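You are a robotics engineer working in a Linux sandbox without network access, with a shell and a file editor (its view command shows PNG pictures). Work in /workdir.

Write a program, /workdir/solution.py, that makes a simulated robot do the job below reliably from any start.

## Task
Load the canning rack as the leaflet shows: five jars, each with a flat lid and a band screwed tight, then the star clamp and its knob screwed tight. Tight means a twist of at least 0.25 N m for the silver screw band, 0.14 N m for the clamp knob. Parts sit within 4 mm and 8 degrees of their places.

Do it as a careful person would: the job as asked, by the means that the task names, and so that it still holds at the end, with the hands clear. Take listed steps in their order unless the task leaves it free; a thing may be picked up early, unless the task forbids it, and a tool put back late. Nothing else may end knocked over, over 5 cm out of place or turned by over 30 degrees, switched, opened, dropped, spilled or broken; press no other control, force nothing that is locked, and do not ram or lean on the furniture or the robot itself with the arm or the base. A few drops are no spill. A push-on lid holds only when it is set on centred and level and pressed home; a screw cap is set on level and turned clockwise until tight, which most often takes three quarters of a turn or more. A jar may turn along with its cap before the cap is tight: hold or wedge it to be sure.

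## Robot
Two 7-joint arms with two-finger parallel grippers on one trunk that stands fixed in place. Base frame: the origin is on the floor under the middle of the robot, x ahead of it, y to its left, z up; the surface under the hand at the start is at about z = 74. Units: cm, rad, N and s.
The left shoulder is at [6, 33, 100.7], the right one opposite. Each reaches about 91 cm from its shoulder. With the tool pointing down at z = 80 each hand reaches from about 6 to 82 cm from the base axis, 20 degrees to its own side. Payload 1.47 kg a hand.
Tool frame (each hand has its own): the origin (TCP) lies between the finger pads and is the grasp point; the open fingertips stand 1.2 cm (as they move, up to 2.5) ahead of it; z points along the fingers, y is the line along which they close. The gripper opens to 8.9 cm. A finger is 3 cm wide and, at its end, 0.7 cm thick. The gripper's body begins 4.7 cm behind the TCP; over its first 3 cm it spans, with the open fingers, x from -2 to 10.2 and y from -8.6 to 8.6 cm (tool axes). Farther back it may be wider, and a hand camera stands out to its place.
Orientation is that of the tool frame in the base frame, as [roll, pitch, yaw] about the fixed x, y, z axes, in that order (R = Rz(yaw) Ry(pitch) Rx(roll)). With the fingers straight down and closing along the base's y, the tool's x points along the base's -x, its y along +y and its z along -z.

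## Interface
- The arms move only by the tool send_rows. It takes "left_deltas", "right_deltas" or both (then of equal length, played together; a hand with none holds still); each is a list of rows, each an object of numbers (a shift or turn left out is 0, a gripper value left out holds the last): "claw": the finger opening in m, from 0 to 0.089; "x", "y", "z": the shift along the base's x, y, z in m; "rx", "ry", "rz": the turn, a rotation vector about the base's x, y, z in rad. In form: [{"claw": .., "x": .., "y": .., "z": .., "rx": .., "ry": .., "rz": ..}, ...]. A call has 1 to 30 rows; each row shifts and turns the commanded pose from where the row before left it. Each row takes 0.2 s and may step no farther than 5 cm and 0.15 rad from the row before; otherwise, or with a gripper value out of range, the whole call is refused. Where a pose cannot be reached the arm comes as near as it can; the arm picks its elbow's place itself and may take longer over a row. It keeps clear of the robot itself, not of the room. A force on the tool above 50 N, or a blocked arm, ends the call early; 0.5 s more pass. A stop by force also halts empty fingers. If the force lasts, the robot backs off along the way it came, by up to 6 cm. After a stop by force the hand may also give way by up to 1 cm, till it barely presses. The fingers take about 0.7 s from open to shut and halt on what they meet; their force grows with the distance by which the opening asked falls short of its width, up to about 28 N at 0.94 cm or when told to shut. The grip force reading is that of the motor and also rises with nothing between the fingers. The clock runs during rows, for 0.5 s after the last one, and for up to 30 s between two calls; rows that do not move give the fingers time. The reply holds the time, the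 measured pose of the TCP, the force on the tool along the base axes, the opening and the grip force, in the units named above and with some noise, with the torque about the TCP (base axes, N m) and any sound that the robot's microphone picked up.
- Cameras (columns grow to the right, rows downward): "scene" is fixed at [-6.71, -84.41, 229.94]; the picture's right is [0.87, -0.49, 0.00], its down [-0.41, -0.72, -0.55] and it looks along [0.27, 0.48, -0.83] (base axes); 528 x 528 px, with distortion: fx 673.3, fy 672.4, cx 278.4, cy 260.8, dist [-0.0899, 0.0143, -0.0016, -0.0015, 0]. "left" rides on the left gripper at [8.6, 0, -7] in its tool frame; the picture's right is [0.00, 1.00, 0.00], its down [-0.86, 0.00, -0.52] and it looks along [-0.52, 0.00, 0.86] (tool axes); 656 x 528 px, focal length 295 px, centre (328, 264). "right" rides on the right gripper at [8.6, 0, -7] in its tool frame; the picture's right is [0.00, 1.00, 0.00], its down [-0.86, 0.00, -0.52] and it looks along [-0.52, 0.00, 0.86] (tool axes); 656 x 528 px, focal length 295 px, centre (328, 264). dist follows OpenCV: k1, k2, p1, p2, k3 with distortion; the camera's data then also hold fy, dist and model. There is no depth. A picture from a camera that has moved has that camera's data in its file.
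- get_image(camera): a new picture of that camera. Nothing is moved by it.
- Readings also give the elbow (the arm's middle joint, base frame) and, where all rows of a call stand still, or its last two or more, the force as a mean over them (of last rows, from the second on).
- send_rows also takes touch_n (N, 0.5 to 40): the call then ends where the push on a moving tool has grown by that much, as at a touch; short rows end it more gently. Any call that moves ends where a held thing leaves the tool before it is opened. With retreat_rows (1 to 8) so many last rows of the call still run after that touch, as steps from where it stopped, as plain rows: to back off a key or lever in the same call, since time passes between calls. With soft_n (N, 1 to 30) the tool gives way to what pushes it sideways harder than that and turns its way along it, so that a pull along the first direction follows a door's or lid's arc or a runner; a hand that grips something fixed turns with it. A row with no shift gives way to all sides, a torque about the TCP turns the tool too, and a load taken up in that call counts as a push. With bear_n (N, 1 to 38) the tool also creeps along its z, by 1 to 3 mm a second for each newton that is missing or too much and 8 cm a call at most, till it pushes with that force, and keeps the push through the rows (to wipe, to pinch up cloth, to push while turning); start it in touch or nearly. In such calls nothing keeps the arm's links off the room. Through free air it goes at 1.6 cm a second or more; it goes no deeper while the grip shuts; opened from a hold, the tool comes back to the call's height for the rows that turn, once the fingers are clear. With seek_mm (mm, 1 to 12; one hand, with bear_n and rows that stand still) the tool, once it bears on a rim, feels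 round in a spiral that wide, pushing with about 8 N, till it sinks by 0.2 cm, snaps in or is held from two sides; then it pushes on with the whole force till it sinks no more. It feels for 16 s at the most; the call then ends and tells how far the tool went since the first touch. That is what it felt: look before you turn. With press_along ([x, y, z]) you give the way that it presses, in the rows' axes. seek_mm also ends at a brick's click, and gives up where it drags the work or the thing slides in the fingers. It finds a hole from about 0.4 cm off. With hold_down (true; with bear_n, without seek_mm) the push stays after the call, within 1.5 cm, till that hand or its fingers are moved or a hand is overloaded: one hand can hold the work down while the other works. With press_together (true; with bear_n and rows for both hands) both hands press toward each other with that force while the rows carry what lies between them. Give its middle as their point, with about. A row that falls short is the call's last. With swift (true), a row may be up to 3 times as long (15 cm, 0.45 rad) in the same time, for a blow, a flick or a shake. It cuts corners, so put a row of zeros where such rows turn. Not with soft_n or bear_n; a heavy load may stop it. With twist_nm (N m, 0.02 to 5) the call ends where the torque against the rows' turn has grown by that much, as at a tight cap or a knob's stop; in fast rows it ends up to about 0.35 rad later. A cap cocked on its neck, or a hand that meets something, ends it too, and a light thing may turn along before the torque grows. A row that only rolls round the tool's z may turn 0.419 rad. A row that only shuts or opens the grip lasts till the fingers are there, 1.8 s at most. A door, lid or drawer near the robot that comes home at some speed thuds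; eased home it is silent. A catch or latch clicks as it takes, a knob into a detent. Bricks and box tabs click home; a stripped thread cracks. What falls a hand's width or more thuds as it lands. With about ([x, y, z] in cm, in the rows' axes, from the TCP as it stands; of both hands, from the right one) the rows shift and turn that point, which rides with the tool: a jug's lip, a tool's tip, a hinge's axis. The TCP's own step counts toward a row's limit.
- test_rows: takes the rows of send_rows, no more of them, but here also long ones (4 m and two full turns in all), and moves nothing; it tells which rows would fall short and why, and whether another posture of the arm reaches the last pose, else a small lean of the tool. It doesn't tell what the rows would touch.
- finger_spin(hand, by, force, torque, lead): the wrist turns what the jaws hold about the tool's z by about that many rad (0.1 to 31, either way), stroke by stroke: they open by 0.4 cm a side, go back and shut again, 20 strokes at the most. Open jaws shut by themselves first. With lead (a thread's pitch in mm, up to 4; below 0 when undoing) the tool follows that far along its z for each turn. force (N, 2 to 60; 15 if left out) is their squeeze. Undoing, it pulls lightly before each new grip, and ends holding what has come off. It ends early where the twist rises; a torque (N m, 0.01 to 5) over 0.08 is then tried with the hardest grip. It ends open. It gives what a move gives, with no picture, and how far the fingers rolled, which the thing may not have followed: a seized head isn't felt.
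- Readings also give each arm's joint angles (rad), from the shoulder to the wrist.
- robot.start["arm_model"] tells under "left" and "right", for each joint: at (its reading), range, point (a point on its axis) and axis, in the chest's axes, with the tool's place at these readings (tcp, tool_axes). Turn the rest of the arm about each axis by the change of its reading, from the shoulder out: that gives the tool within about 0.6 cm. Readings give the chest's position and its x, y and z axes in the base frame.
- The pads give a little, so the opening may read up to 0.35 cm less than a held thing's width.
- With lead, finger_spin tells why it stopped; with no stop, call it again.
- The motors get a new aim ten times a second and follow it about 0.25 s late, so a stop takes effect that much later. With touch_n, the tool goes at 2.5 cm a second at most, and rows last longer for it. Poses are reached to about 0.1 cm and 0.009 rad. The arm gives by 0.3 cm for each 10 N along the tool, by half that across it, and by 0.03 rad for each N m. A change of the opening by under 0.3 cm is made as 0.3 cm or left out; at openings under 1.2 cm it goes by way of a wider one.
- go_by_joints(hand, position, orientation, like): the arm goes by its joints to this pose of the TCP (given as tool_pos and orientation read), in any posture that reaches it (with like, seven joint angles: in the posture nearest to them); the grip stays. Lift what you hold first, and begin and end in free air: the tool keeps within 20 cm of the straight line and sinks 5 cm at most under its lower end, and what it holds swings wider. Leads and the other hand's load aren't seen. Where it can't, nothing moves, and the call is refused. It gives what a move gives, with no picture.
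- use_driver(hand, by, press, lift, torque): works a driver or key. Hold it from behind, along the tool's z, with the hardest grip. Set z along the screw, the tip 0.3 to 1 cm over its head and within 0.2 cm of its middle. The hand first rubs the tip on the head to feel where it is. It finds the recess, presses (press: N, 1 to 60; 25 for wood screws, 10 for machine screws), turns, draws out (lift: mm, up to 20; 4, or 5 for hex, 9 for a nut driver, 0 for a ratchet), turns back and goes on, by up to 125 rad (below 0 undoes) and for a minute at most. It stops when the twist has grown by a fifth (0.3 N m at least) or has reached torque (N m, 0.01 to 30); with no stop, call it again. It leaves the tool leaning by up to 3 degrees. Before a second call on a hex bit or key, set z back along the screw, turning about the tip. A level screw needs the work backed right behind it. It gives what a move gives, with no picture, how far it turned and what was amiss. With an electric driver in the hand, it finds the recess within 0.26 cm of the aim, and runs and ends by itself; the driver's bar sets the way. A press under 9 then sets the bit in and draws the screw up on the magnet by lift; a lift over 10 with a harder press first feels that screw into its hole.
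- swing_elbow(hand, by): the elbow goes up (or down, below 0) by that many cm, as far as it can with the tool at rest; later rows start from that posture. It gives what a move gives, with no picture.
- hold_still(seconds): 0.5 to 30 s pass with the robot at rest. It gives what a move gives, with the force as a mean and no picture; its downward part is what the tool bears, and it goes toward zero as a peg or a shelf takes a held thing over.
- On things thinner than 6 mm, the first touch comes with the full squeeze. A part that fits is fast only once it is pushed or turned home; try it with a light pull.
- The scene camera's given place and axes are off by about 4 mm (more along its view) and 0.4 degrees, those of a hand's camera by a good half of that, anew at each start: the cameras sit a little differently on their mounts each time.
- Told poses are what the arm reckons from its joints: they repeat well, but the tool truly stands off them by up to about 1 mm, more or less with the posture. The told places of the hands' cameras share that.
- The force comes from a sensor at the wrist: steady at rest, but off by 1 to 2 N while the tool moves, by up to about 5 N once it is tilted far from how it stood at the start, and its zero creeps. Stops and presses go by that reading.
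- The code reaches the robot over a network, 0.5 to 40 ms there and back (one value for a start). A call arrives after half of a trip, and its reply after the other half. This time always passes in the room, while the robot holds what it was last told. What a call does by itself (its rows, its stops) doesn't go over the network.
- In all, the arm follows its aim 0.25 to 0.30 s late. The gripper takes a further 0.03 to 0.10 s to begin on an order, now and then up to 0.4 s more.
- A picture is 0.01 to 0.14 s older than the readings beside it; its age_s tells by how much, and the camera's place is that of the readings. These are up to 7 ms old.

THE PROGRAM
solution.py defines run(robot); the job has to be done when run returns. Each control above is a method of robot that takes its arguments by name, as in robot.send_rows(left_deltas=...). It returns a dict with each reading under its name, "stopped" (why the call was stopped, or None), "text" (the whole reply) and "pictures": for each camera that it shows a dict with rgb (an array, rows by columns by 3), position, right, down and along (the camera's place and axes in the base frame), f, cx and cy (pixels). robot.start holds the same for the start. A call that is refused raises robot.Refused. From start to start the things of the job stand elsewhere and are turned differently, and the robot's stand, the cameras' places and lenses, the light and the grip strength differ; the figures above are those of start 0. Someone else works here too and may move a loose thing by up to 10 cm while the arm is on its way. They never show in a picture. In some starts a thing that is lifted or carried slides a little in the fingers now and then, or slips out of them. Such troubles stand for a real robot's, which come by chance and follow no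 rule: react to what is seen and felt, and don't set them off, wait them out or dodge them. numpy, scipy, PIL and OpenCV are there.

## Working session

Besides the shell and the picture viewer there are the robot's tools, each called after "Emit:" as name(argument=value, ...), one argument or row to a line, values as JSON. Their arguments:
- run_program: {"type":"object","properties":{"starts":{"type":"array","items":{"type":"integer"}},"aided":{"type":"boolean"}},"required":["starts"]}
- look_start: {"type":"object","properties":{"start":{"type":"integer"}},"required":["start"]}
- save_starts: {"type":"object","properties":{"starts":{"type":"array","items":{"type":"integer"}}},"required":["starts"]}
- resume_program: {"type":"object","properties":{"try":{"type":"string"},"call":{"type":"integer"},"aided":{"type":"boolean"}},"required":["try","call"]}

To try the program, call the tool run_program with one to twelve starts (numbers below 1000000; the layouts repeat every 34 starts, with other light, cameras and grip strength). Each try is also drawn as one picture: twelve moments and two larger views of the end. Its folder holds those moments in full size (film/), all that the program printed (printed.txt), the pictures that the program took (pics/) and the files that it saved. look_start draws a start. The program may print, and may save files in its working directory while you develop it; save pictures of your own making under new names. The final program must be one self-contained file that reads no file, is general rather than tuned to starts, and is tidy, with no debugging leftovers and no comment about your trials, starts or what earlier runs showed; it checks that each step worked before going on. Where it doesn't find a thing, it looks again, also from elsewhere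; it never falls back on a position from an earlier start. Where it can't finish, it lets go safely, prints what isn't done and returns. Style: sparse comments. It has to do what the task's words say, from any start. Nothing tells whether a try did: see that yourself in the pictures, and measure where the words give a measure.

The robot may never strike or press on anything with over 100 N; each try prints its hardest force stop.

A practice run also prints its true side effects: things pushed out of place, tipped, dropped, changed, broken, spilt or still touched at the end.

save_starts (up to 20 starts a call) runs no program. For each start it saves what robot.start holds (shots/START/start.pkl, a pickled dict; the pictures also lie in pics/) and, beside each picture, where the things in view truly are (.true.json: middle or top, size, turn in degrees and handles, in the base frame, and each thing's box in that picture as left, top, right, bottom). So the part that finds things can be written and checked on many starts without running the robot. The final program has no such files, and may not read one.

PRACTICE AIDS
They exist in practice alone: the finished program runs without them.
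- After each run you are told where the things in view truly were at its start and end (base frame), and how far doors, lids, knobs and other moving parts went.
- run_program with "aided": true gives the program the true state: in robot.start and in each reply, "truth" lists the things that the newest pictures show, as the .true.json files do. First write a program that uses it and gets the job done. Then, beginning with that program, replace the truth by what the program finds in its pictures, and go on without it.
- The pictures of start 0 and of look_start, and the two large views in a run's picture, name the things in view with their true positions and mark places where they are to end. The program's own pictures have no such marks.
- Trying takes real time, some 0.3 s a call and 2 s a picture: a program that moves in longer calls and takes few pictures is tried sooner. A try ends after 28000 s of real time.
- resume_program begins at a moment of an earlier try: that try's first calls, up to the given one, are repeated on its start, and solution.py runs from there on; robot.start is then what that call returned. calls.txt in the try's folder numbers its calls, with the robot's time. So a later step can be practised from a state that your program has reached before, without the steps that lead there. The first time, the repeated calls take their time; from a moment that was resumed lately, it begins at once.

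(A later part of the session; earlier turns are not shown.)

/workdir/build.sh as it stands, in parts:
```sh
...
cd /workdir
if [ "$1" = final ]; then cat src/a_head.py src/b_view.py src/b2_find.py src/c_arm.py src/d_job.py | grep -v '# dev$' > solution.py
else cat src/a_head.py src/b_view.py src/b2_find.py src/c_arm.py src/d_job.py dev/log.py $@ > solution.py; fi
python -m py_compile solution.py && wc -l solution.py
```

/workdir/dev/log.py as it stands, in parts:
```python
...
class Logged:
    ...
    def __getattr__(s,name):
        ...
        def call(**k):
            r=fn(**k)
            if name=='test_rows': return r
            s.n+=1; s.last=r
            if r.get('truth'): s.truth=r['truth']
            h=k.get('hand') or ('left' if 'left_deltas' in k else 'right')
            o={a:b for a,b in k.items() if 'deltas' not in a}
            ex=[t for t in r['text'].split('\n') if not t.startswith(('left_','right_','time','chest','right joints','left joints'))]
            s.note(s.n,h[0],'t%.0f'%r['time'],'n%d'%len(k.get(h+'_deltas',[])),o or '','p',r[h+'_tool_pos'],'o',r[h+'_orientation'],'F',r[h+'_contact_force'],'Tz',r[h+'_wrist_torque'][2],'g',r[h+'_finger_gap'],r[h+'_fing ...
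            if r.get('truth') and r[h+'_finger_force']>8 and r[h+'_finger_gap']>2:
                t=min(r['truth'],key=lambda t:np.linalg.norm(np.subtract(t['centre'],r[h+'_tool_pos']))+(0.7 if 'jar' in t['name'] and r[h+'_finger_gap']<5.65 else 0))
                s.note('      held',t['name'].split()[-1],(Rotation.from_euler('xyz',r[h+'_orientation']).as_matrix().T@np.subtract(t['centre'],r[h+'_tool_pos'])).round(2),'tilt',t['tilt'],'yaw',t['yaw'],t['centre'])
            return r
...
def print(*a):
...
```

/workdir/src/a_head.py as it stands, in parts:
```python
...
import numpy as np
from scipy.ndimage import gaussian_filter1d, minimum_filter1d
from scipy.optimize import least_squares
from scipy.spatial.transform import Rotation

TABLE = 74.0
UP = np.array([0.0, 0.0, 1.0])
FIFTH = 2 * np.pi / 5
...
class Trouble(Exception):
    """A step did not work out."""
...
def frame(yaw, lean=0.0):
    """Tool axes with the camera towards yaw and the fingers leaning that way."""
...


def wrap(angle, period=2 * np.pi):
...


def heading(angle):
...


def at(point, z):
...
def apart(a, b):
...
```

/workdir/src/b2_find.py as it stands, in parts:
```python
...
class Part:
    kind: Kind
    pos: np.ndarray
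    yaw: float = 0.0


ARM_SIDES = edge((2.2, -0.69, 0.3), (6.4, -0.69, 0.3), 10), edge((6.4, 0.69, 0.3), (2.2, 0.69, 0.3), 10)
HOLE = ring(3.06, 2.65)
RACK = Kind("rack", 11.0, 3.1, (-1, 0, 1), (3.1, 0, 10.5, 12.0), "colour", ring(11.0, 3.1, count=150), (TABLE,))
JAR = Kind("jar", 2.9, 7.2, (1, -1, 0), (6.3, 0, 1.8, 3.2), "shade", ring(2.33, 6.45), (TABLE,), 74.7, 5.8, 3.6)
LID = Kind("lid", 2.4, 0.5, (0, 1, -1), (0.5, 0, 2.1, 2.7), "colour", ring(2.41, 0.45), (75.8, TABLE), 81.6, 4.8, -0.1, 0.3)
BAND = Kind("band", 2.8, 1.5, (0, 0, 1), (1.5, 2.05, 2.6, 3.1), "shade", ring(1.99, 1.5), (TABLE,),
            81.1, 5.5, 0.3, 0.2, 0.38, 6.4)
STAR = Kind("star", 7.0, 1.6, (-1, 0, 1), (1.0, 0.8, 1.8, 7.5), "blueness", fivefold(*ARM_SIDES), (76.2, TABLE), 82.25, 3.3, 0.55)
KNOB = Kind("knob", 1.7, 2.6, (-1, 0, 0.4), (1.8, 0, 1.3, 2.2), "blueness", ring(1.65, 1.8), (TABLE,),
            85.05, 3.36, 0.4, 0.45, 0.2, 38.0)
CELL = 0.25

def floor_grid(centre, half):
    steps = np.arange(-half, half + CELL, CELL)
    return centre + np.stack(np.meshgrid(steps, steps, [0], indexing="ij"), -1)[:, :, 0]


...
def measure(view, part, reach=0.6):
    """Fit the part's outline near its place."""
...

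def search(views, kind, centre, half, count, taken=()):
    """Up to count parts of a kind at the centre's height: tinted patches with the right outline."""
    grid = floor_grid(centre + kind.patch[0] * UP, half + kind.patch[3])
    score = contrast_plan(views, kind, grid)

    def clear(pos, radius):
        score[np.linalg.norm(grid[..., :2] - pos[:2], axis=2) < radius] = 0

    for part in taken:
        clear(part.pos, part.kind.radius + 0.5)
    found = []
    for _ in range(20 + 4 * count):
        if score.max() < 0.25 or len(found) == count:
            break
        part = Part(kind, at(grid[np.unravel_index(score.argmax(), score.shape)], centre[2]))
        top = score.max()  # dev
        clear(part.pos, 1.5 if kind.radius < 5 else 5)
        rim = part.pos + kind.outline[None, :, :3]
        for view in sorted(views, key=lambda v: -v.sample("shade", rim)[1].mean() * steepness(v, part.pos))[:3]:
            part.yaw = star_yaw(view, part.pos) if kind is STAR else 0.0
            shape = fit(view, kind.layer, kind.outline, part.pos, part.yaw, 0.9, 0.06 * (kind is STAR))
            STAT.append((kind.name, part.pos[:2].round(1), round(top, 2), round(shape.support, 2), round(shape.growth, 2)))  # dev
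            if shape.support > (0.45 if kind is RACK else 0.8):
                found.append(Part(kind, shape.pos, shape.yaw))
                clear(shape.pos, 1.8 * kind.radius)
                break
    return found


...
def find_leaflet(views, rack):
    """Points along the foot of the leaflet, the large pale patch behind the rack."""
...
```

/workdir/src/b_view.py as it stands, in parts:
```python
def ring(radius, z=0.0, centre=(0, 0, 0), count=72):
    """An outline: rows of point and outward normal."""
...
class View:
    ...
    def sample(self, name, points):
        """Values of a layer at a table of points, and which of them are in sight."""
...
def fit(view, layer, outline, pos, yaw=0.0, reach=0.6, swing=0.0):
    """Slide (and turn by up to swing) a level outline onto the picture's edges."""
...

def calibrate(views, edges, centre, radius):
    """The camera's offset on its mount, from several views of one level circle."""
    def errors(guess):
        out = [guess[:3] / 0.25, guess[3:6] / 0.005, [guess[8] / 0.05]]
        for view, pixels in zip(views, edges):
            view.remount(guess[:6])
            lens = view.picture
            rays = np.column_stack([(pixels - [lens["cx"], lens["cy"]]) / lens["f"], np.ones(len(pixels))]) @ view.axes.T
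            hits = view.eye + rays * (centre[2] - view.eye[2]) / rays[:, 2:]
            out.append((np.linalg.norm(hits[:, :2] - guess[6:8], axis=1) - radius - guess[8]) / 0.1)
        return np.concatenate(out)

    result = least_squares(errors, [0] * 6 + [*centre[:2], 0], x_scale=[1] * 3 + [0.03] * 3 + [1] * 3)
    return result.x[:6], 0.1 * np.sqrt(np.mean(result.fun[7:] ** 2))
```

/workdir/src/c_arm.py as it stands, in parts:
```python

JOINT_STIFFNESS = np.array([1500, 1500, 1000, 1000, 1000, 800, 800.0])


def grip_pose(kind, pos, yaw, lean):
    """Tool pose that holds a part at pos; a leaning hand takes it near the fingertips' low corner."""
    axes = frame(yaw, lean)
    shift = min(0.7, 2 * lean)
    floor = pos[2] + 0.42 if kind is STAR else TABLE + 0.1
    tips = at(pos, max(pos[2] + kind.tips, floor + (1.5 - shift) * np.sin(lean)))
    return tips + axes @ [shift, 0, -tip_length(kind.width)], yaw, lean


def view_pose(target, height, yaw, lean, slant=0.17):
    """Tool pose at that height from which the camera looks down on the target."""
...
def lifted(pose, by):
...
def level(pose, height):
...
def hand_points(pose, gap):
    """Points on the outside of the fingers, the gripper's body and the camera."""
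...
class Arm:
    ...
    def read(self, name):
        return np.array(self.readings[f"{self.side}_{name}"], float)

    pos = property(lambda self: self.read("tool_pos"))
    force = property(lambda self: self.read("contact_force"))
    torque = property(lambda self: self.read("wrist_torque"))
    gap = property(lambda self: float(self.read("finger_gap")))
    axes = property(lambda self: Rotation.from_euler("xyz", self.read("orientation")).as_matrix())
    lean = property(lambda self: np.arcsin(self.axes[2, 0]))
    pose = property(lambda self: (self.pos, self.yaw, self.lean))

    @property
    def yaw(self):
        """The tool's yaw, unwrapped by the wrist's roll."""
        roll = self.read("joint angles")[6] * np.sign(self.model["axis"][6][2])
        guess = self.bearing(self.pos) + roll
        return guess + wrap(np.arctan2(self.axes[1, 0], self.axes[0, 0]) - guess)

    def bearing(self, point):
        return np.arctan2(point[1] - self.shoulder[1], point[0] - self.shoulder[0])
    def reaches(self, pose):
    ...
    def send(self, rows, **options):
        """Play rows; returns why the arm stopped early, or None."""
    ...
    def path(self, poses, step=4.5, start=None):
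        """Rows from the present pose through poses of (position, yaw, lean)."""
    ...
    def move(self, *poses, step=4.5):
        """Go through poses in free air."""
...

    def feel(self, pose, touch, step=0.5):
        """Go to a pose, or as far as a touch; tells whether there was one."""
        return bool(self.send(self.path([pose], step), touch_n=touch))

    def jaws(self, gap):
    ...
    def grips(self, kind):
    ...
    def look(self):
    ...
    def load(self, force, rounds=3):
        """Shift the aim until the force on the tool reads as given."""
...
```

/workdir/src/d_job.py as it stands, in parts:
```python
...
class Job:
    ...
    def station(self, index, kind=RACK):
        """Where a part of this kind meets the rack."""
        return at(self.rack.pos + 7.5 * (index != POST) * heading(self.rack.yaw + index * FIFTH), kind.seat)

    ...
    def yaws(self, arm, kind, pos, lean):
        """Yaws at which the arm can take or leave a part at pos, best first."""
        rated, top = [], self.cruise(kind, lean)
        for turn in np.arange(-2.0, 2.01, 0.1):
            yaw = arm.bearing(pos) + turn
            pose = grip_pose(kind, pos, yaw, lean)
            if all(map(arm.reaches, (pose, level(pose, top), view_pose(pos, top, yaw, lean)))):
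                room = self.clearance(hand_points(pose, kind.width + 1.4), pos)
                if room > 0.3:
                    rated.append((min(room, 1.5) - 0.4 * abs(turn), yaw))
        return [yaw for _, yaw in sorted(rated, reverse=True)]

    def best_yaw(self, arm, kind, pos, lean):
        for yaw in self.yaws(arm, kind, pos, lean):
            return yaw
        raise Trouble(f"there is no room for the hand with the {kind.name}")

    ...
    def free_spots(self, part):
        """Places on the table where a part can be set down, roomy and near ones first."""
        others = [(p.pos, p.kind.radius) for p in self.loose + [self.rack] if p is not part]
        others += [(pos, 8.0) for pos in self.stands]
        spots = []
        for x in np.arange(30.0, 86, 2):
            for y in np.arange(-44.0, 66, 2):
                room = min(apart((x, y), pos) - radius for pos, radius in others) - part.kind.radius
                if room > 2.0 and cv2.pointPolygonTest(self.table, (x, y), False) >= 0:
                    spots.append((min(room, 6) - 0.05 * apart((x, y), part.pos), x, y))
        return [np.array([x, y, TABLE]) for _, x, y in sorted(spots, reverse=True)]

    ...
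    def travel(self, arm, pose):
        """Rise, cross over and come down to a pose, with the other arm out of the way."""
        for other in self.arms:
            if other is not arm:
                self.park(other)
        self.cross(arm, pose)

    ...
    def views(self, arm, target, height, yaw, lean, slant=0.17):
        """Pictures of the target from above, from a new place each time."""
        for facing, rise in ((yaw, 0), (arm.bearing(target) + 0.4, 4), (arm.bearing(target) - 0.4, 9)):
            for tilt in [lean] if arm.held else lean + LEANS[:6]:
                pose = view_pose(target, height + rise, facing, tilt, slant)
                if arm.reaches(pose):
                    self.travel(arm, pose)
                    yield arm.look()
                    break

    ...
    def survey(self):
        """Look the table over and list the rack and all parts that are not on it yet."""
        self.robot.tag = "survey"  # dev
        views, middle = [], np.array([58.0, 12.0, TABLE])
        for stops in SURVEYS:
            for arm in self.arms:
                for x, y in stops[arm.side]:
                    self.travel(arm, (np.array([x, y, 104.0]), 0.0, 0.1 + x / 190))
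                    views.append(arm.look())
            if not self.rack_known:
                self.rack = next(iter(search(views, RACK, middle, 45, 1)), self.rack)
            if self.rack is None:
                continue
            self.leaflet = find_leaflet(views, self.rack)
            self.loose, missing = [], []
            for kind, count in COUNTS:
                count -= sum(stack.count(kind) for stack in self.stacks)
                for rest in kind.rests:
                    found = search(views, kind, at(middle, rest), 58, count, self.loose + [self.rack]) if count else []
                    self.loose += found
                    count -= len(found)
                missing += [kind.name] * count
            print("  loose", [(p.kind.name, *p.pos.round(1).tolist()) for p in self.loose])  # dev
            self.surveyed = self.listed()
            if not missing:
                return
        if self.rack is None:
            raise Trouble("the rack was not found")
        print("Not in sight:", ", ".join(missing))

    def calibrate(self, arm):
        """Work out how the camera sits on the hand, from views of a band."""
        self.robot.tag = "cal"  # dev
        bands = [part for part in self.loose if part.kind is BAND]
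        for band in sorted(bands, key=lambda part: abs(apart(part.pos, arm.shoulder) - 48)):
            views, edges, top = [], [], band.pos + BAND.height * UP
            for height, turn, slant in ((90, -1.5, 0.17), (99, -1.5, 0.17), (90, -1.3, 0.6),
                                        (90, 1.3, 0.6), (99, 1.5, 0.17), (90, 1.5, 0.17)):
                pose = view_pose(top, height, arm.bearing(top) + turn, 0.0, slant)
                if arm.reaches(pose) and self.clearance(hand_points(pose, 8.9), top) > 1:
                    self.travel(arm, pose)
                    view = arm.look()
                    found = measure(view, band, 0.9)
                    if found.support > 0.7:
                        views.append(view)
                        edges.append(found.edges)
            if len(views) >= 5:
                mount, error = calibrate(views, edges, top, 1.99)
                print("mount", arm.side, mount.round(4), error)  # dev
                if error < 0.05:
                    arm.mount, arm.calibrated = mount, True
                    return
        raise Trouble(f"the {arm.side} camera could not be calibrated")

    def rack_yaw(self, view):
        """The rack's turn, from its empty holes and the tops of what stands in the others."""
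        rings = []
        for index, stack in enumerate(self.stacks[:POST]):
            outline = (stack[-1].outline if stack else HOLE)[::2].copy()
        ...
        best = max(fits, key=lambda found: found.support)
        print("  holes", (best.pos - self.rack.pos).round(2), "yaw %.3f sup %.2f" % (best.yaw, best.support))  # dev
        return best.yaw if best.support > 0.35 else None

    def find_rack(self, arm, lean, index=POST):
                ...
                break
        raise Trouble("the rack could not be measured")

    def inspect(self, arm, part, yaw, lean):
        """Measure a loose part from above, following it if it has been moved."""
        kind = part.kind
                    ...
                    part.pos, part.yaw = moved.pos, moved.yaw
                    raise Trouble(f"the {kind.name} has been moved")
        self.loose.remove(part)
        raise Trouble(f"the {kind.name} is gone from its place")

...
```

```bash
cd /workdir && rm -rf src_v2 && cp -r src src_v2 && cat > src/d_bench.py <<'E'


CLEAR = 87.5  # height above everything on the table
MIDDLE = np.array([58.0, 12.0, TABLE])
PARKS = {"left": (35.0, 52.0, 103.0), "right": (35.0, -50.0, 103.0)}
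SURVEYS = (
    {"left": ((37, 52), (63, 52), (63, 16), (37, 14)), "right": ((37, -26), (63, -26))},
    {"left": ((49, 66), (68, 36), (48, 33)), "right": ((49, -4), (66, -8), (50, -43))},
)
COUNTS = ((STAR, 1), (BAND, 5), (LID, 5), (JAR, 5), (KNOB, 1))
POST = 5  # stations 0 to 4 are the holes
LEANS = np.arange(0, 0.76, 0.05)


def cruise(lean):
    """TCP height at which the hand passes over everything."""
    return grip_pose(BAND, CLEAR * UP, 0.0, lean)[0][2]


def cheapest_way(cost, start, goal):
    """Cells of the cheapest way through a table of costs."""
    cells = np.arange(cost.size).reshape(cost.shape)
    sources = cells[1:-1, 1:-1].ravel()
    steps = [(a, b) for a in (-1, 0, 1) for b in (-1, 0, 1) if a or b]
    targets = np.concatenate([sources + a * cost.shape[1] + b for a, b in steps])
    lengths = np.repeat(np.hypot(*np.transpose(steps)), len(sources))
    graph = csr_matrix((lengths * cost.flat[targets], (np.tile(sources, len(steps)), targets)), (cost.size, cost.size))
    _, before = dijkstra(graph, indices=start, return_predecessors=True)
    way = [goal]
    while before[way[-1]] >= 0:
        way.append(before[way[-1]])
    return way[::-1]


class Bench:
    """What stands where, and how the arms get about to see it."""

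    def __init__(self, robot):
        self.robot = robot
        readings = dict(robot.start)
        self.arms = [Arm(robot, side, readings) for side in ("left", "right")]
        self.rack = None
        self.rack_known = False
        self.leaflet = None
        self.table = None
        self.stands = []
        self.loose = []
        self.surveyed = 0
        self.stacks = [[] for _ in range(POST + 1)]

    # Room and reach

    def station(self, index, kind=RACK):
        """Where a part of this kind meets the rack."""
        return at(self.rack.pos + 7.5 * (index != POST) * heading(self.rack.yaw + index * FIFTH), kind.seat)

    def obstacles(self, around=None):
        """Discs (x, y, radius, top) over the rack and all parts but those right at around."""
        placed = [Part(kind, self.station(index, kind)) for index, stack in enumerate(self.stacks) for kind in stack]
        discs = [part.disc for part in self.loose + placed] + [(*self.rack.pos[:2], 0.8, 85.2)]
        return [disc for disc in discs if around is None or apart(disc, around) > 1.5] + [self.rack.disc]

    def clearance(self, points, discs):
        """Least room between the points and the discs or the leaflet."""
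        discs = np.array(discs)
        beside = np.linalg.norm(points[:, None, :2] - discs[:, :2], axis=2) - discs[:, 2]
        away = points[:, None] - self.leaflet - (points[:, None, 2:] - TABLE) * [0.55, 0, 1]
        before = np.maximum(abs(away[..., 1]) - 1, -away[..., 0]) - 0.5
        return min(np.maximum(beside, points[:, 2:] - discs[:, 3]).min(), before.min(initial=np.inf))

    def yaws(self, arm, kind, pos, lean):
        """Yaws at which the arm can take or leave a part at pos, best first."""
        rated, top, discs = [], cruise(lean), self.obstacles(pos)
        for turn in np.arange(-2.0, 2.01, 0.1):
            yaw = arm.bearing(pos) + turn
            pose = grip_pose(kind, pos, yaw, lean)
            if all(map(arm.reaches, (pose, level(pose, top), view_pose(pos, top, yaw, lean)))):
                room = self.clearance(hand_points(pose, kind.width + 1.4), discs)
                if room > 0.3:
                    rated.append((min(room, 1.5) - 0.4 * abs(turn), yaw))
        return [yaw for _, yaw in sorted(rated, reverse=True)]

    def best_yaw(self, arm, kind, pos, lean):
        for yaw in self.yaws(arm, kind, pos, lean):
            return yaw
        raise Trouble(f"there is no room for the hand with the {kind.name}")

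    def plan(self, part, goal):
        """The arm and the least lean that take the part straight to the goal."""
        for lean in LEANS[LEANS < part.kind.max_lean + 0.01]:
            for arm in self.arms:
                if self.yaws(arm, part.kind, part.pos, lean) and self.yaws(arm, part.kind, goal, lean):
                    return arm, lean
        return None

    def free_spots(self, part):
        """Places on the table where a part can be set down, roomy and near ones first."""
        discs, spots = self.obstacles(part.pos) + self.stands, []
        for x in np.arange(30.0, 86, 2):
            for y in np.arange(-44.0, 66, 2):
                room = min(apart((x, y), disc) - disc[2] for disc in discs) - part.kind.radius
                if room > 1.5 and cv2.pointPolygonTest(self.table, (x, y), False) >= 0:
                    spots.append((min(room, 5) - 0.1 * apart((x, y), part.pos), x, y))
        return [np.array([x, y, TABLE]) for _, x, y in sorted(spots, reverse=True)]

    def route(self, arm, start, goal, radius):
        """Spots on the table from start to goal, round what stands in the way where that is worth it."""
        grid = floor_grid(MIDDLE, 64, 1.0)
        discs = np.array(self.obstacles() + self.stands)
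        over = np.linalg.norm(grid[:, :, None, :2] - discs[:, :2], axis=3) < discs[:, 2] + radius + 2.5
        cost = 1 + (over * (discs[:, 3] - TABLE) / 2).max(2) + 2 * np.maximum(self.table[..., 0].min() - grid[..., 0], 0)
        reach = max(apart(start, arm.shoulder), apart(goal, arm.shoulder), 64)
        cost += 4 * np.maximum(np.linalg.norm((grid - arm.shoulder)[..., :2], axis=2) - reach, 0)
        cells = grid.reshape(-1, 3)
        ends = [np.linalg.norm(cells - end, axis=1).argmin() for end in (start, goal)]
        between = gaussian_filter1d(cells[cheapest_way(cost, *ends)], 2.0, axis=0, mode="nearest")[2:-2]
        return np.vstack([at(start, TABLE), between, at(goal, TABLE)])

    def carry(self, arm, goal, yaw, lean):
        """Bring the held part over the goal no higher than needed, so that it cannot fall far."""
        kind, start = arm.held.kind, arm.pos + arm.axes @ arm.offset
        spots = self.route(arm, start, goal, kind.radius)
        underside = np.vstack([ring(share * kind.radius, count=24)[:, :3] for share in (0.3, 0.65, 1)])
        discs, poses, rises = self.obstacles() + self.stands, [], []
        for spot, facing in zip(spots, np.linspace(arm.yaw, yaw, len(spots))):
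            poses.append((spot - frame(facing, lean) @ arm.offset, facing, lean))
            points = np.vstack([hand_points(poses[-1], kind.width), spot + underside])
            rise = TABLE + 1.2 - points[:, 2].min()
            while rise < 14 and self.clearance(points + rise * UP, discs) < (1.9 if kind is JAR else 1.4):
                rise += 0.2
            rises.append(rise)
        rises[0] = max(rises[0], start[2] - TABLE)
        poses = list(map(lifted, poses, maximum_filter1d(rises, 7)))
        arm.move(poses[0], step=1.0)
        arm.move(*poses[-1:0:-3][::-1], step=4.8)

    def travel(self, arm, pose):
        """Rise, cross over and come down to a pose, with the other arm out of the way."""
        for other in self.arms:
            if other is not arm:
                self.park(other)
        self.cross(arm, pose)

    @staticmethod
    def cross(arm, pose):
        top = cruise(max(arm.lean, pose[2]))
        arm.move(level(arm.pose, max(top, arm.pos[2])), level(pose, max(top, pose[0][2])), pose)

    def park(self, arm):
        home = np.array(PARKS[arm.side])
        if np.linalg.norm(arm.pos - home) > 1:
            self.cross(arm, (home, arm.bearing(home), 0.0))
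        if arm.wound:
            arm.unwind()

    def look_from(self, arm, pose):
        if arm.wound:
            self.park(arm)
        self.travel(arm, pose)
        return arm.look()

    def views(self, arm, target, height, yaw, lean, slant=0.17):
        """Pictures of the target from above, from a new place each time."""
        for facing, rise in ((yaw, 0), (arm.bearing(target) + 0.4, 4), (arm.bearing(target) - 0.4, 9)):
            for tilt in lean + LEANS[:8]:
                pose = view_pose(target, height + rise, facing, tilt, slant)
                if arm.reaches(pose):
                    yield self.look_from(arm, pose)
                    break

    # Finding things

    def listed(self):
        return len(self.loose) + sum(map(len, self.stacks))

    def taken(self, but=None):
        """Discs in which no further part is looked for: known things and the leaflet's drawings."""
        return [part.disc for part in self.loose + [self.rack] if part is not but] + [(x + 8, y, 8) for x, y, _ in self.leaflet]

    def survey(self):
        """Look the table over and list the rack and all parts that are not on it yet."""
        self.robot.tag = "survey"  # dev
        views = []
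        for stops in SURVEYS:
            for arm in self.arms:
                views += [self.look_from(arm, (np.array([x, y, 104.0]), 0.0, 0.1 + x / 190)) for x, y in stops[arm.side]]
            if not self.rack_known:
                self.rack = next(iter(search(views, RACK, MIDDLE, 45, 1)), self.rack)
            if self.rack is None:
                continue
            if self.leaflet is None:
                self.leaflet = find_leaflet(views, self.rack)
            self.loose, missing = [], []
            for kind, count in COUNTS:
                count -= sum(stack.count(kind) for stack in self.stacks)
                for rest in kind.rests:
                    found = search(views, kind, at(MIDDLE, rest), 58, count, self.taken()) if count else []
                    self.loose += found
                    count -= len(found)
                missing += [kind.name] * count
            print("  loose", [(p.kind.name, *p.pos.round(1).tolist()) for p in self.loose])  # dev
            self.surveyed = self.listed()
            if not missing:
                return
        if self.rack is None:
            raise Trouble("the rack was not found")
        print("Not in sight:", ", ".join(missing))

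    def calibrate(self, arm):
        """Work out how the camera sits on the hand, from views of a band."""
        self.robot.tag = "cal"  # dev
        bands = [part for part in self.loose if part.kind is BAND]
        for band in sorted(bands, key=lambda part: abs(apart(part.pos, arm.shoulder) - 48)):
            views, edges, top = [], [], band.pos + BAND.height * UP
            for height, turn, slant in ((90, -1.5, 0.17), (99, -1.5, 0.17), (90, -1.3, 0.6),
                                        (90, 1.3, 0.6), (99, 1.5, 0.17), (90, 1.5, 0.17)):
                pose = view_pose(top, height, arm.bearing(top) + turn, 0.0, slant)
                if arm.reaches(pose) and self.clearance(hand_points(pose, 8.9), self.obstacles()) > 1:
                    view = self.look_from(arm, pose)
                    found = measure(view, band, 0.9)
                    if found.support > 0.7:
                        views.append(view)
                        edges.append(found.edges)
            if len(views) >= 5:
                mount, error = fit_mount(views, edges, top, 1.99)
                print("mount", arm.side, mount.round(4), error)  # dev
                if error < 0.05:
                    arm.mount, arm.calibrated = mount, True
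                    return
        raise Trouble(f"the {arm.side} camera could not be calibrated")

    def rack_yaw(self, view):
        """The rack's turn, from its empty holes and the tops of what stands in the others."""
        rings = []
        for index, stack in enumerate(self.stacks[:POST]):
            outline = (stack[-1].outline if stack else HOLE)[::2].copy()
            outline[:, :3] += 7.5 * heading(index * FIFTH) + (stack[-1].seat - TABLE if stack else 0) * UP
            rings.append(outline)
        alike = all(stack == self.stacks[0] for stack in self.stacks[:POST])
        turns = (np.arange(-3, 4) if alike else np.arange(-17, 18)) * FIFTH / 7
        fits = [fit(view, "colour", np.vstack(rings), self.rack.pos, self.rack.yaw + turn, 0.1, 0.1) for turn in turns]
        best = max(fits, key=lambda found: found.support)
        print("  holes", (best.pos - self.rack.pos).round(2), "yaw %.3f sup %.2f" % (best.yaw, best.support))  # dev
        return best.yaw if best.support > 0.35 else None

    def find_rack(self, arm, lean=0.0):
        """Measure the rack from above, following it if it has been moved."""
        self.robot.tag = "rack"  # dev
        for _ in range(3):
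            target = self.rack.pos + RACK.height * UP
            for view in self.views(arm, target, 94.0, arm.bearing(target), lean, 0.26):
                rim = measure(view, self.rack, 1.0)
                if rim.support > 0.4:
                    self.rack_known &= apart(rim.pos, self.rack.pos) < 0.2
                    self.rack.pos = rim.pos
                    yaw = self.rack.yaw if self.rack_known else self.rack_yaw(view)
                    if yaw is not None:
                        self.rack.yaw, self.rack_known = yaw, True
                        return
                    continue
                found = search([view], RACK, self.rack.pos, 13, 1)
                if found:
                    self.rack.pos, self.rack_known = found[0].pos, False
                    break
            else:
                break
        raise Trouble("the rack could not be measured")

    def inspect(self, arm, part, yaw, lean):
        """Measure a loose part from above, following it if it has been moved."""
        kind = part.kind
        self.robot.tag = "inspect " + kind.name  # dev
        target = part.pos + kind.height * UP
        for view in self.views(arm, target, cruise(lean), yaw, lean, 0.3 if kind is STAR else 0.17):
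            rays = [(rest - part.pos[2]) / (view.eye[2] - target[2]) * (view.eye - target) for rest in kind.rests]
            fits = [measure(view, Part(kind, part.pos + ray, part.yaw), 1.0) for ray in rays]
            found = max(fits, key=lambda f: f.support - abs(f.growth))
            if found.support > 0.75:
                part.pos, part.yaw = found.pos, found.yaw
                return
            for rest in kind.rests:
                for moved in search([view], kind, at(part.pos, rest), 13, 1, self.taken(part)):
                    part.pos, part.yaw = moved.pos, moved.yaw
                    raise Trouble(f"the {kind.name} has been moved")
        self.loose.remove(part)
        raise Trouble(f"the {kind.name} is gone from its place")

    def behold(self, arm, kind, pos, facing, lean):
        """Where a part is seen that should lie on the rack at pos; None if it is not there."""
        self.robot.tag = "confirm " + kind.name  # dev
        height = cruise(lean) + (4 if kind in (STAR, KNOB) else 0.5)
        for view in self.views(arm, pos + kind.height * UP, height, facing, lean, 0.3 if kind is STAR else 0.17):
            found = recognise(view, Part(kind, pos, self.rack.yaw))
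            if found is not None:
                return found
        return None
E
cat > src/e_job.py <<'E'


FLAT = np.pi / 7  # angle between the band's flats
TWISTS = {BAND: (0.32, 0.28), KNOB: (0.2, 0.16)}  # aimed at, and least accepted


class Job(Bench):
    """The handling of the parts, step by step."""

    def __init__(self, robot):
        super().__init__(robot)
        self.turned = Counter()
        self.tight = set()
        self.steps = []

    # Picking and placing

    def pick(self, arm, part, lean):
        kind = part.kind
        yaw = self.best_yaw(arm, kind, part.pos, lean)
        arm.jaws(kind.width + 1.4)
        self.inspect(arm, part, yaw, lean)
        pose = grip_pose(kind, part.pos, yaw, lean)
        self.robot.tag = "hover " + kind.name  # dev
        self.travel(arm, lifted(pose, kind.height - kind.tips + 1.0))
        found = measure(arm.look(), part)
        if found.support < 0.4 or apart(found.pos, part.pos) > 0.5:
            raise Trouble(f"the {kind.name} is no longer under the hand")
        if arm.feel(pose, 4.0):
            if arm.pos[2] - pose[0][2] > 1.0:
                raise Trouble(f"the fingers met something above the {kind.name}")
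            part.pos[2] += max(arm.pos[2] - pose[0][2], 0)
        arm.jaws(kind.width - 0.55)  # not shut, so that a slipping part is not flicked away
        if not arm.grips(kind):
            raise Trouble(f"the {kind.name} was not gripped")
        arm.held, arm.offset, arm.twist = part, arm.axes.T @ (part.pos - arm.pos), part.yaw - arm.yaw
        self.loose.remove(part)

    def lower(self, arm, pos, yaw, lean, touch, slack=np.inf):
        """Set the held part down at pos, feeling for a hole if it stops early; returns how high it rests."""
        kind, height = arm.held.kind, (pos - frame(yaw, lean) @ arm.offset)[2]
        self.carry(arm, pos, yaw, lean)
        free = arm.force
        touched = arm.feel(level(arm.pose, height - 0.6), touch, 0.2)
        if arm.pos[2] - height > slack and arm.grips(kind):
            print("seek", (arm.pos[2] - height).round(2))  # dev
            arm.send([{}] * 3, bear_n=5, seek_mm=3, press_along=[0, 0, -1])
            arm.load(free)
            arm.feel(level(arm.pose, height - 0.6), touch, 0.15)
        print("lower", kind.name, (arm.pos + arm.axes @ arm.offset - pos).round(2), arm.force)  # dev
        if not arm.grips(kind):
            raise Trouble(f"the {kind.name} slipped out of the hand")
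        if not touched:
            raise Trouble(f"nothing bears the {kind.name}")
        return arm.pos[2] - height

    @staticmethod
    def release(arm, kind):
        arm.held = None
        arm.jaws(kind.width + 1.0)
        arm.move(lifted(arm.pose, kind.height - kind.tips + 0.3), step=1.5)

    def set_down(self, arm, pos, lean):
        """Leave the held part on the table."""
        part = arm.held
        self.lower(arm, pos, self.best_yaw(arm, part.kind, pos, lean), lean, 4.0)
        part.pos, part.yaw = pos, arm.yaw + arm.twist
        self.loose.append(part)
        self.release(arm, part.kind)

    def hand_over(self, parts, goal):
        """Move one of the parts to a free spot on the table from where it can be taken to the goal."""
        for part in parts:
            kind, spots = part.kind, self.free_spots(part)
            for lean in LEANS:
                for arm in self.arms:
                    for pos in spots if self.yaws(arm, kind, part.pos, lean) else ():
                        if self.yaws(arm, kind, pos, lean) and self.plan(Part(kind, pos), goal):
                            self.pick(arm, part, lean)
                            return self.set_down(arm, pos, lean)
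        raise Trouble(f"the {parts[0].kind.name} is out of reach")

    def choose(self, kind, index):
        """A part for a station, and the arm and lean that take it there."""
        if self.listed() < self.surveyed or not any(part.kind is kind for part in self.loose):
            self.survey()
        goal = self.station(index, kind)
        for _ in range(2):
            parts = sorted((p for p in self.loose if p.kind is kind), key=lambda p: apart(p.pos, goal))
            if not parts:
                raise Trouble(f"no {kind.name} is in sight")
            plans = [(part, *plan) for part in parts for plan in [self.plan(part, goal)] if plan]
            if plans:
                return min(plans, key=lambda plan: plan[2])
            self.hand_over(parts, goal)
        raise Trouble(f"the {kind.name} is out of reach")

    def fetch(self, kind, index):
        """Measure a station and pick up a part for it; returns the arm, its lean and the part's goal."""
        part, arm, lean = self.choose(kind, index)
        self.find_rack(arm, lean)
        goal = self.station(index, kind)
        if kind is BAND:
            lid = self.behold(arm, LID, at(goal, LID.seat), self.best_yaw(arm, kind, goal, lean), lean)
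            if lid is None:
                self.stacks[index].remove(LID)
                raise Trouble("the lid is gone from its jar")
            goal = at(lid, kind.seat)
        self.pick(arm, part, lean)
        return arm, lean, goal

    def leave(self, arm, index, goal, lean):
        """Let go of the held part and see that it lies at its station."""
        kind = arm.held.kind
        self.release(arm, kind)
        if self.behold(arm, kind, goal, arm.yaw, lean) is None:
            raise Trouble(f"the {kind.name} is not in its place")
        self.stacks[index].append(kind)

    # Screwing

    @staticmethod
    def sweep(arm, part, lean):
        """The range of yaw over which the hand can turn a part."""
        middle, most = arm.bearing(part.pos), 0.1
        while most < 1.75 and all(arm.reaches(grip_pose(part.kind, part.pos, middle + side * (most + 0.1), lean))
                                  for side in (-1, 1)):
            most += 0.1
        return middle - most, middle + most

    def grip_for(self, part, arms):
        """The arm and the lean that give the longest strokes on a part."""
        options = [(arm, lean) for lean in LEANS[:5] for arm in arms if self.yaws(arm, part.kind, part.pos, lean)]
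        if not options:
            raise Trouble(f"the {part.kind.name} is out of reach")
        return max(options, key=lambda option: np.ptp(self.sweep(option[0], part, option[1])) - 4 * option[1])

    @staticmethod
    def arc(part, start, end, lean, pitch=0.0):
        turns = np.linspace(0, end - start, int(abs(end - start) / 0.125) + 2)
        return [grip_pose(part.kind, part.pos + turn / (2 * np.pi) * pitch * UP, start + turn, lean) for turn in turns]

    def regrip(self, arm, part, yaw, lean):
        """Open, turn to yaw round the part and close again; returns the free force and torque."""
        arm.held = None
        arm.jaws(part.kind.width + 0.9)
        arm.move(*self.arc(part, arm.yaw, yaw, lean))
        zero = arm.force, arm.torque
        arm.jaws(0)
        if not arm.grips(part.kind):
            raise Trouble(f"the {part.kind.name} is not between the fingers")
        return zero

    def stroke(self, arm, part, index, start, end, lean, free, push, limit):
        """Turn the gripped part along its thread; tells whether it met a stop."""
        kind = part.kind
        arm.load(free + push * UP, 1)
        poses = self.arc(part, start, end, lean, kind.pitch)
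        stopped = arm.send(arm.path(poses[1:], start=poses[0]), twist_nm=limit)
        self.turned[index] += start - arm.yaw
        print("stroke", arm.pos, round(self.turned[index], 2), arm.force, arm.torque, stopped)  # dev
        arm.load(free, 2)
        part.pos[2] = self.height(kind, index)
        return bool(stopped)

    def height(self, kind, index):
        """How high a band or the knob stands on its thread by now."""
        return kind.seat - np.clip(self.turned[index], 0, kind.turns) / (2 * np.pi) * kind.pitch

    def run_down(self, arm, part, index, lean):
        """Screw a part down to its stop; one that binds early is backed off again."""
        kind = part.kind
        low, high = self.sweep(arm, part, lean)
        while self.turned[index] < kind.turns + 12:
            free, _ = self.regrip(arm, part, high, lean)
            push = 6 if kind is BAND else 3
            if self.stroke(arm, part, index, high, low, lean, free, push, 0.08):
                if self.turned[index] > 0.75 * kind.turns:
                    return
                free, _ = self.regrip(arm, part, low, lean)
                self.stroke(arm, part, index, low, min(high, low + self.turned[index] + 1), lean, free, 6, 0.5)
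                self.turned[index] = max(self.turned[index], 0)
                raise Trouble(f"the {kind.name} binds on its thread")
        self.turned[index] = kind.turns
        raise Trouble(f"the {kind.name} does not run up against a stop")

    def on_flats(self, arm, band, lean):
        """A yaw at which the fingers lie on two of the band's flats, closing along the rack's rim."""
        low, high = self.sweep(arm, band, lean)
        middle, radial = (low + high) / 2, np.arctan2(*(band.pos - self.rack.pos)[1::-1])
        first = np.clip(middle + wrap(radial + np.pi / 2 - middle, np.pi) + 0.15, low + 0.5, high - FLAT)
        wave = 0.0
        for share in (0, 1 / 3, 2 / 3):
            self.regrip(arm, band, first + share * FLAT, lean)
            wave -= (arm.gap - BAND.width) * np.exp(2j * np.pi * share)
        return first + np.angle(wave) / (2 * np.pi) % 1 * FLAT

    def tighten(self, arm, part, lean):
        """Twist in small steps up to the torque aimed at; a jar is wedged in its hole meanwhile."""
        aim, least = TWISTS[part.kind]
        best = 0.0
        for attempt in range(4):
            yaw = self.on_flats(arm, part, lean) if part.kind is BAND else arm.bearing(part.pos) + 0.4
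            free, idle = self.regrip(arm, part, yaw, lean)
            side = frame(yaw)[:, 1]
            side *= np.sign(np.cross(part.pos - self.rack.pos, side)[2] or 1)
            push = (8.5 + attempt) * UP - 10 * side if part.kind is BAND else 0
            for step in range(10 if part.kind is BAND else 20):
                arm.load(free + push, 1 if step else 3)
                poses = self.arc(part, yaw, yaw - 0.04, lean)
                arm.send(arm.path(poses[1:], start=poses[0]))
                yaw -= 0.04
                if not arm.grips(part.kind):
                    raise Trouble(f"the fingers slipped off the {part.kind.name}")
                twist = (arm.torque - idle + np.cross(arm.pos - part.pos, arm.force - free) / 100)[2]
                print("  twist %.2f" % twist, (arm.force - free).round(1), arm.gap, arm.pos[2])  # dev
                best = max(best, twist)
                if best > aim:
                    break
            arm.load(free)
            if best > (least if attempt else aim):
                return best
        raise Trouble(f"the {part.kind.name} could not be tightened")

    def screw(self, arm, part, index):
        _, lean = self.grip_for(part, [arm])
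        self.run_down(arm, part, index, lean)
        twist = self.tighten(arm, part, lean)
        self.release(arm, part.kind)
        if self.behold(arm, part.kind, part.pos, arm.yaw, lean) is None:
            raise Trouble(f"the {part.kind.name} is not seen on its seat")
        self.tight.add(index)
        print(f"The {part.kind.name} at station {index + 1} is tight: {twist:.2f} N m")

    def return_to(self, kind, index):
        """Bring open fingers round a band or knob that is already on its thread, and screw it on."""
        arm, lean = self.grip_for(Part(kind, self.station(index, kind)), self.arms)
        self.find_rack(arm, lean)
        pos = at(self.station(index), self.height(kind, index))
        yaw = self.best_yaw(arm, kind, pos, lean)
        arm.jaws(kind.width + 1.2)
        pos = self.behold(arm, kind, pos, yaw, lean)
        if pos is None:
            self.stacks[index].remove(kind)
            raise Trouble(f"the {kind.name} has come off")
        pose = grip_pose(kind, pos, yaw, lean)
        self.travel(arm, lifted(pose, kind.height + 1))
        if arm.feel(pose, 4.0):
            raise Trouble(f"the fingers met something above the {kind.name}")
        self.screw(arm, Part(kind, pos), index)

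    # The steps

    def load_jar(self, index):
        arm, lean, goal = self.fetch(JAR, index)
        if self.lower(arm, goal, self.best_yaw(arm, JAR, goal, lean), lean, 7.0, 1.3) > 1.6:
            raise Trouble("the jar did not go into its hole")
        self.leave(arm, index, goal, lean)

    def load_lid(self, index):
        arm, lean, goal = self.fetch(LID, index)
        if self.lower(arm, goal, self.best_yaw(arm, LID, goal, lean), lean, 2.0) > 1.6:
            raise Trouble("the lid met something above the jar")
        self.leave(arm, index, goal, lean)

    def load_band(self, index):
        arm, lean, goal = self.fetch(BAND, index)
        if self.lower(arm, goal, self.best_yaw(arm, BAND, goal, lean), lean, 3.0, 0.35) > 1.2:
            raise Trouble("the band did not go over the lid")
        self.stacks[index].append(BAND)
        self.turned[index] = 0.0
        self.screw(arm, Part(BAND, goal), index)

    def load_star(self, index):
        arm, lean, goal = self.fetch(STAR, index)
        yaw = self.best_yaw(arm, STAR, goal, lean)
        yaw += wrap(self.rack.yaw - arm.twist - yaw, FIFTH)
        if self.lower(arm, goal, yaw, lean, 4.0, 0.7) > 0.9:
            raise Trouble("the star did not go down the post")
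        self.leave(arm, index, goal, lean)

    def load_knob(self, index):
        arm, lean, goal = self.fetch(KNOB, index)
        low, high = self.sweep(arm, Part(KNOB, goal), lean)
        for _ in range(3):
            knob, self.turned[index] = Part(KNOB, goal.copy()), 0.0
            self.lower(arm, goal, high, lean, 3.0, -1.0)
            free = arm.force
            self.stroke(arm, knob, index, high, low, lean, free, 5, 0.08)
            if arm.feel(lifted(arm.pose, 0.8), 4.0, 0.1):  # a light pull tells whether the thread has caught
                arm.load(free)
                self.stacks[index].append(KNOB)
                return self.screw(arm, knob, index)
        raise Trouble("the knob's thread does not catch")

    def resume(self, kind, index):
        """After trouble, see whether the part lies at its station all the same."""
        arm = min(self.arms, key=lambda arm: apart(arm.shoulder, self.rack.pos))
        self.find_rack(arm)
        goal = self.station(index, kind)
        if self.behold(arm, kind, goal, arm.bearing(goal), 0.0) is not None:
            self.stacks[index].append(kind)

    def advance(self, kind, index):
        loads = {JAR: self.load_jar, LID: self.load_lid, BAND: self.load_band, STAR: self.load_star, KNOB: self.load_knob}
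        if kind in self.stacks[index]:
            self.return_to(kind, index)
        else:
            loads[kind](index)

    def prepare(self):
        for arm in self.arms:
            self.park(arm)
        self.survey()
        self.table = cv2.convexHull(np.float32([part.pos[:2] for part in self.loose + [self.rack]]))
        self.stands = [(*part.pos[:2], 8.0, part.disc[3]) for part in self.loose if part.pos[2] > TABLE]
        for arm in self.arms[::-1]:
            if not arm.calibrated:
                self.calibrate(arm)
        self.find_rack(self.arms[0])
        self.steps = []
        for kind in (JAR, LID, BAND):
            places = [part.pos for part in self.loose if part.kind is kind]
            arm = min(self.arms, key=lambda arm: sum(apart(pos, arm.shoulder) for pos in places))
            self.steps += [(kind, index) for index in sorted(range(POST), key=lambda i: -apart(self.station(i), arm.shoulder))]
        self.steps += [(STAR, POST), (KNOB, POST)]

    def steps_left(self):
        return [(kind, index) for kind, index in self.steps
                if kind not in self.stacks[index] or (kind.pitch and index not in self.tight)]

    def let_go(self, arm):
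        """Empty the hand and bring it clear; a held part goes back on the table."""
        arm.send([{}])
        if arm.held and arm.grips(arm.held.kind):
            part, lean = arm.held, max(arm.lean, 0.0)
            part.pos = arm.pos
            for pos in self.free_spots(part):
                if self.yaws(arm, part.kind, pos, lean):
                    self.set_down(arm, pos, lean)
                    break
        if arm.held or arm.read("finger_force") > 5:
            arm.jaws(max(arm.gap + 1.4, 4.0))
        arm.held = None
        arm.move(level(arm.pose, max(arm.pos[2], cruise(arm.lean))), step=2.0)

    def attempt(self, step, *arguments):
        """Run a step; tells whether it went through."""
        try:
            step(*arguments)
            return True
        except (Trouble, self.robot.Refused) as trouble:
            print("Trouble:", trouble)
            return False

    def recover(self, kind, index):
        """Free both hands and take stock; tells whether the work can go on."""
        for arm in self.arms:
            if not any(self.attempt(self.let_go, arm) for _ in range(3)):
                arm.held = None
                if not self.attempt(self.let_go, arm):
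                    return False
        if self.listed() < self.surveyed and kind not in self.stacks[index]:
            self.attempt(self.resume, kind, index)
        return True

    def run(self):
        tries = Counter()
        ready = any(self.attempt(self.prepare) for _ in range(3))
        while ready and self.steps_left():
            step = self.steps_left()[0]
            tries[step] += 1
            print("==", step[0].name, step[1])  # dev
            if not self.attempt(self.advance, *step):
                ready = self.recover(*step) and tries[step] < 7
        for arm in self.arms:
            self.attempt(self.park, arm)
        left = Counter(kind.name for kind, _ in self.steps_left())
        if left or not self.steps:
            print("Not done:", ", ".join(f"{count} x {name}" for name, count in left.items()) or "nothing was loaded")
        else:
            print("The rack is loaded.")


def run(robot):
    robot = Logged(robot)  # dev
    Job(robot).run()
E
rm src/d_job.py
python - <<'E'
import re
def sub(f,a,b,n=1):
    s=open(f).read(); assert a in s,(f,a); open(f,'w').write(s.replace(a,b) if n==0 else s.replace(a,b,n))
sub('build.sh','src/d_job.py','src/d_bench.py src/e_job.py',0)
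sub('src/a_head.py','from scipy.ndimage import gaussian_filter1d, minimum_filter1d\nfrom scipy.optimize import least_squares\n','from scipy.ndimage import gaussian_filter1d, maximum_filter1d, minimum_filter1d\nfrom scipy.optimize import least_squares\nfrom scipy.sparse import csr_matrix\nfrom scipy.sparse.csgraph import dijkstra\n')
sub('src/b_view.py','def calibrate(views','def fit_mount(views')
f='src/b2_find.py'
sub(f,'''    yaw: float = 0.0

''','''    yaw: float = 0.0

    @property
    def disc(self):
        return (*self.pos[:2], self.kind.radius, self.pos[2] + self.kind.height)

''')
sub(f,'81.6, 4.8, -0.1, 0.3)','81.6, 4.8, -0.8, 0.3)')
sub(f,'81.1, 5.5, 0.3, 0.2, 0.38, 6.4)','81.1, 5.5, 0.3, 0.2, 0.38, 6.4)')
sub(f,'85.05, 3.36, 0.4, 0.45, 0.2, 38.0)','84.75, 3.36, 0.4, 0.45, 0.15, 38.0)')
sub(f,'''def floor_grid(centre, half):
    steps = np.arange(-half, half + CELL, CELL)''','''def floor_grid(centre, half, cell=CELL):
    steps = np.arange(-half, half + cell, cell)''')
sub(f,'''    for part in taken:
        clear(part.pos, part.kind.radius + 0.5)''','''    for disc in taken:
        clear(disc, disc[2] + 0.5)''')
sub(f,'''def search(views''','''def recognise(view, part):
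    """The place of a part on the rack, if the picture shows it there."""
    def tint(weights, radius, height):
        return np.median(view.sample(weights, part.pos + ring(radius, height)[None, :, :3])[0])

    if part.kind is KNOB:  # dark and grey where the star's blue hub was
        dark = tint((0, 0, 1), 1.15, 0.0) < np.log(np.median(view.rgb[..., 2])) + 0.5
        return part.pos if dark and tint(STAR.tint, 1.15, 0.0) < 0.4 else None
    found = measure(view, part)
    if part.kind in (JAR, LID):
        seen = found.support > 0.35 and tint(part.kind.tint, 1.4, part.kind.patch[0]) > 0.7
    else:
        seen = found.support > 0.7
    return found.pos if seen else None


def search(views''')
f='src/c_arm.py'
sub(f,'''800, 800.0])
''','''800, 800.0])
EASY_POSTURE = [-0.55, -0.6, 0.0, 2.5, 0.0, 1.1, 0.0]
''')
sub(f,'''    floor = pos[2] + 0.42 if kind is STAR else TABLE + 0.1
''','''    floor = pos[2] + 0.42 if kind is STAR else max(pos[2] - 0.85, TABLE + (0.0 if kind is LID else 0.1))
''')
sub(f,'''    pose = property(lambda self: (self.pos, self.yaw, self.lean))
''','''    pose = property(lambda self: (self.pos, self.yaw, self.lean))
    wound = property(lambda self: abs(self.read("joint angles")[2]) > 1.2)
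''')
sub(f,'''    def feel(self''','''    def unwind(self):
        """Bring a drifted elbow back before the shoulder runs out of travel."""
        try:
            self.readings.update(self.robot.go_by_joints(
                hand=self.side, position=self.pos.tolist(), orientation=self.read("orientation").tolist(), like=EASY_POSTURE))
        except self.robot.Refused as refusal:
            print("The elbow stays as it is:", refusal)

    def feel(self''')
f='dev/log.py'
sub(f,"'j7',r[h+'_joint angles'][6],","'j7',r[h+'_joint angles'][6],'J',r[h+'_joint angles'][:3],")
E
./build.sh
```

```text
1221 solution.py
```

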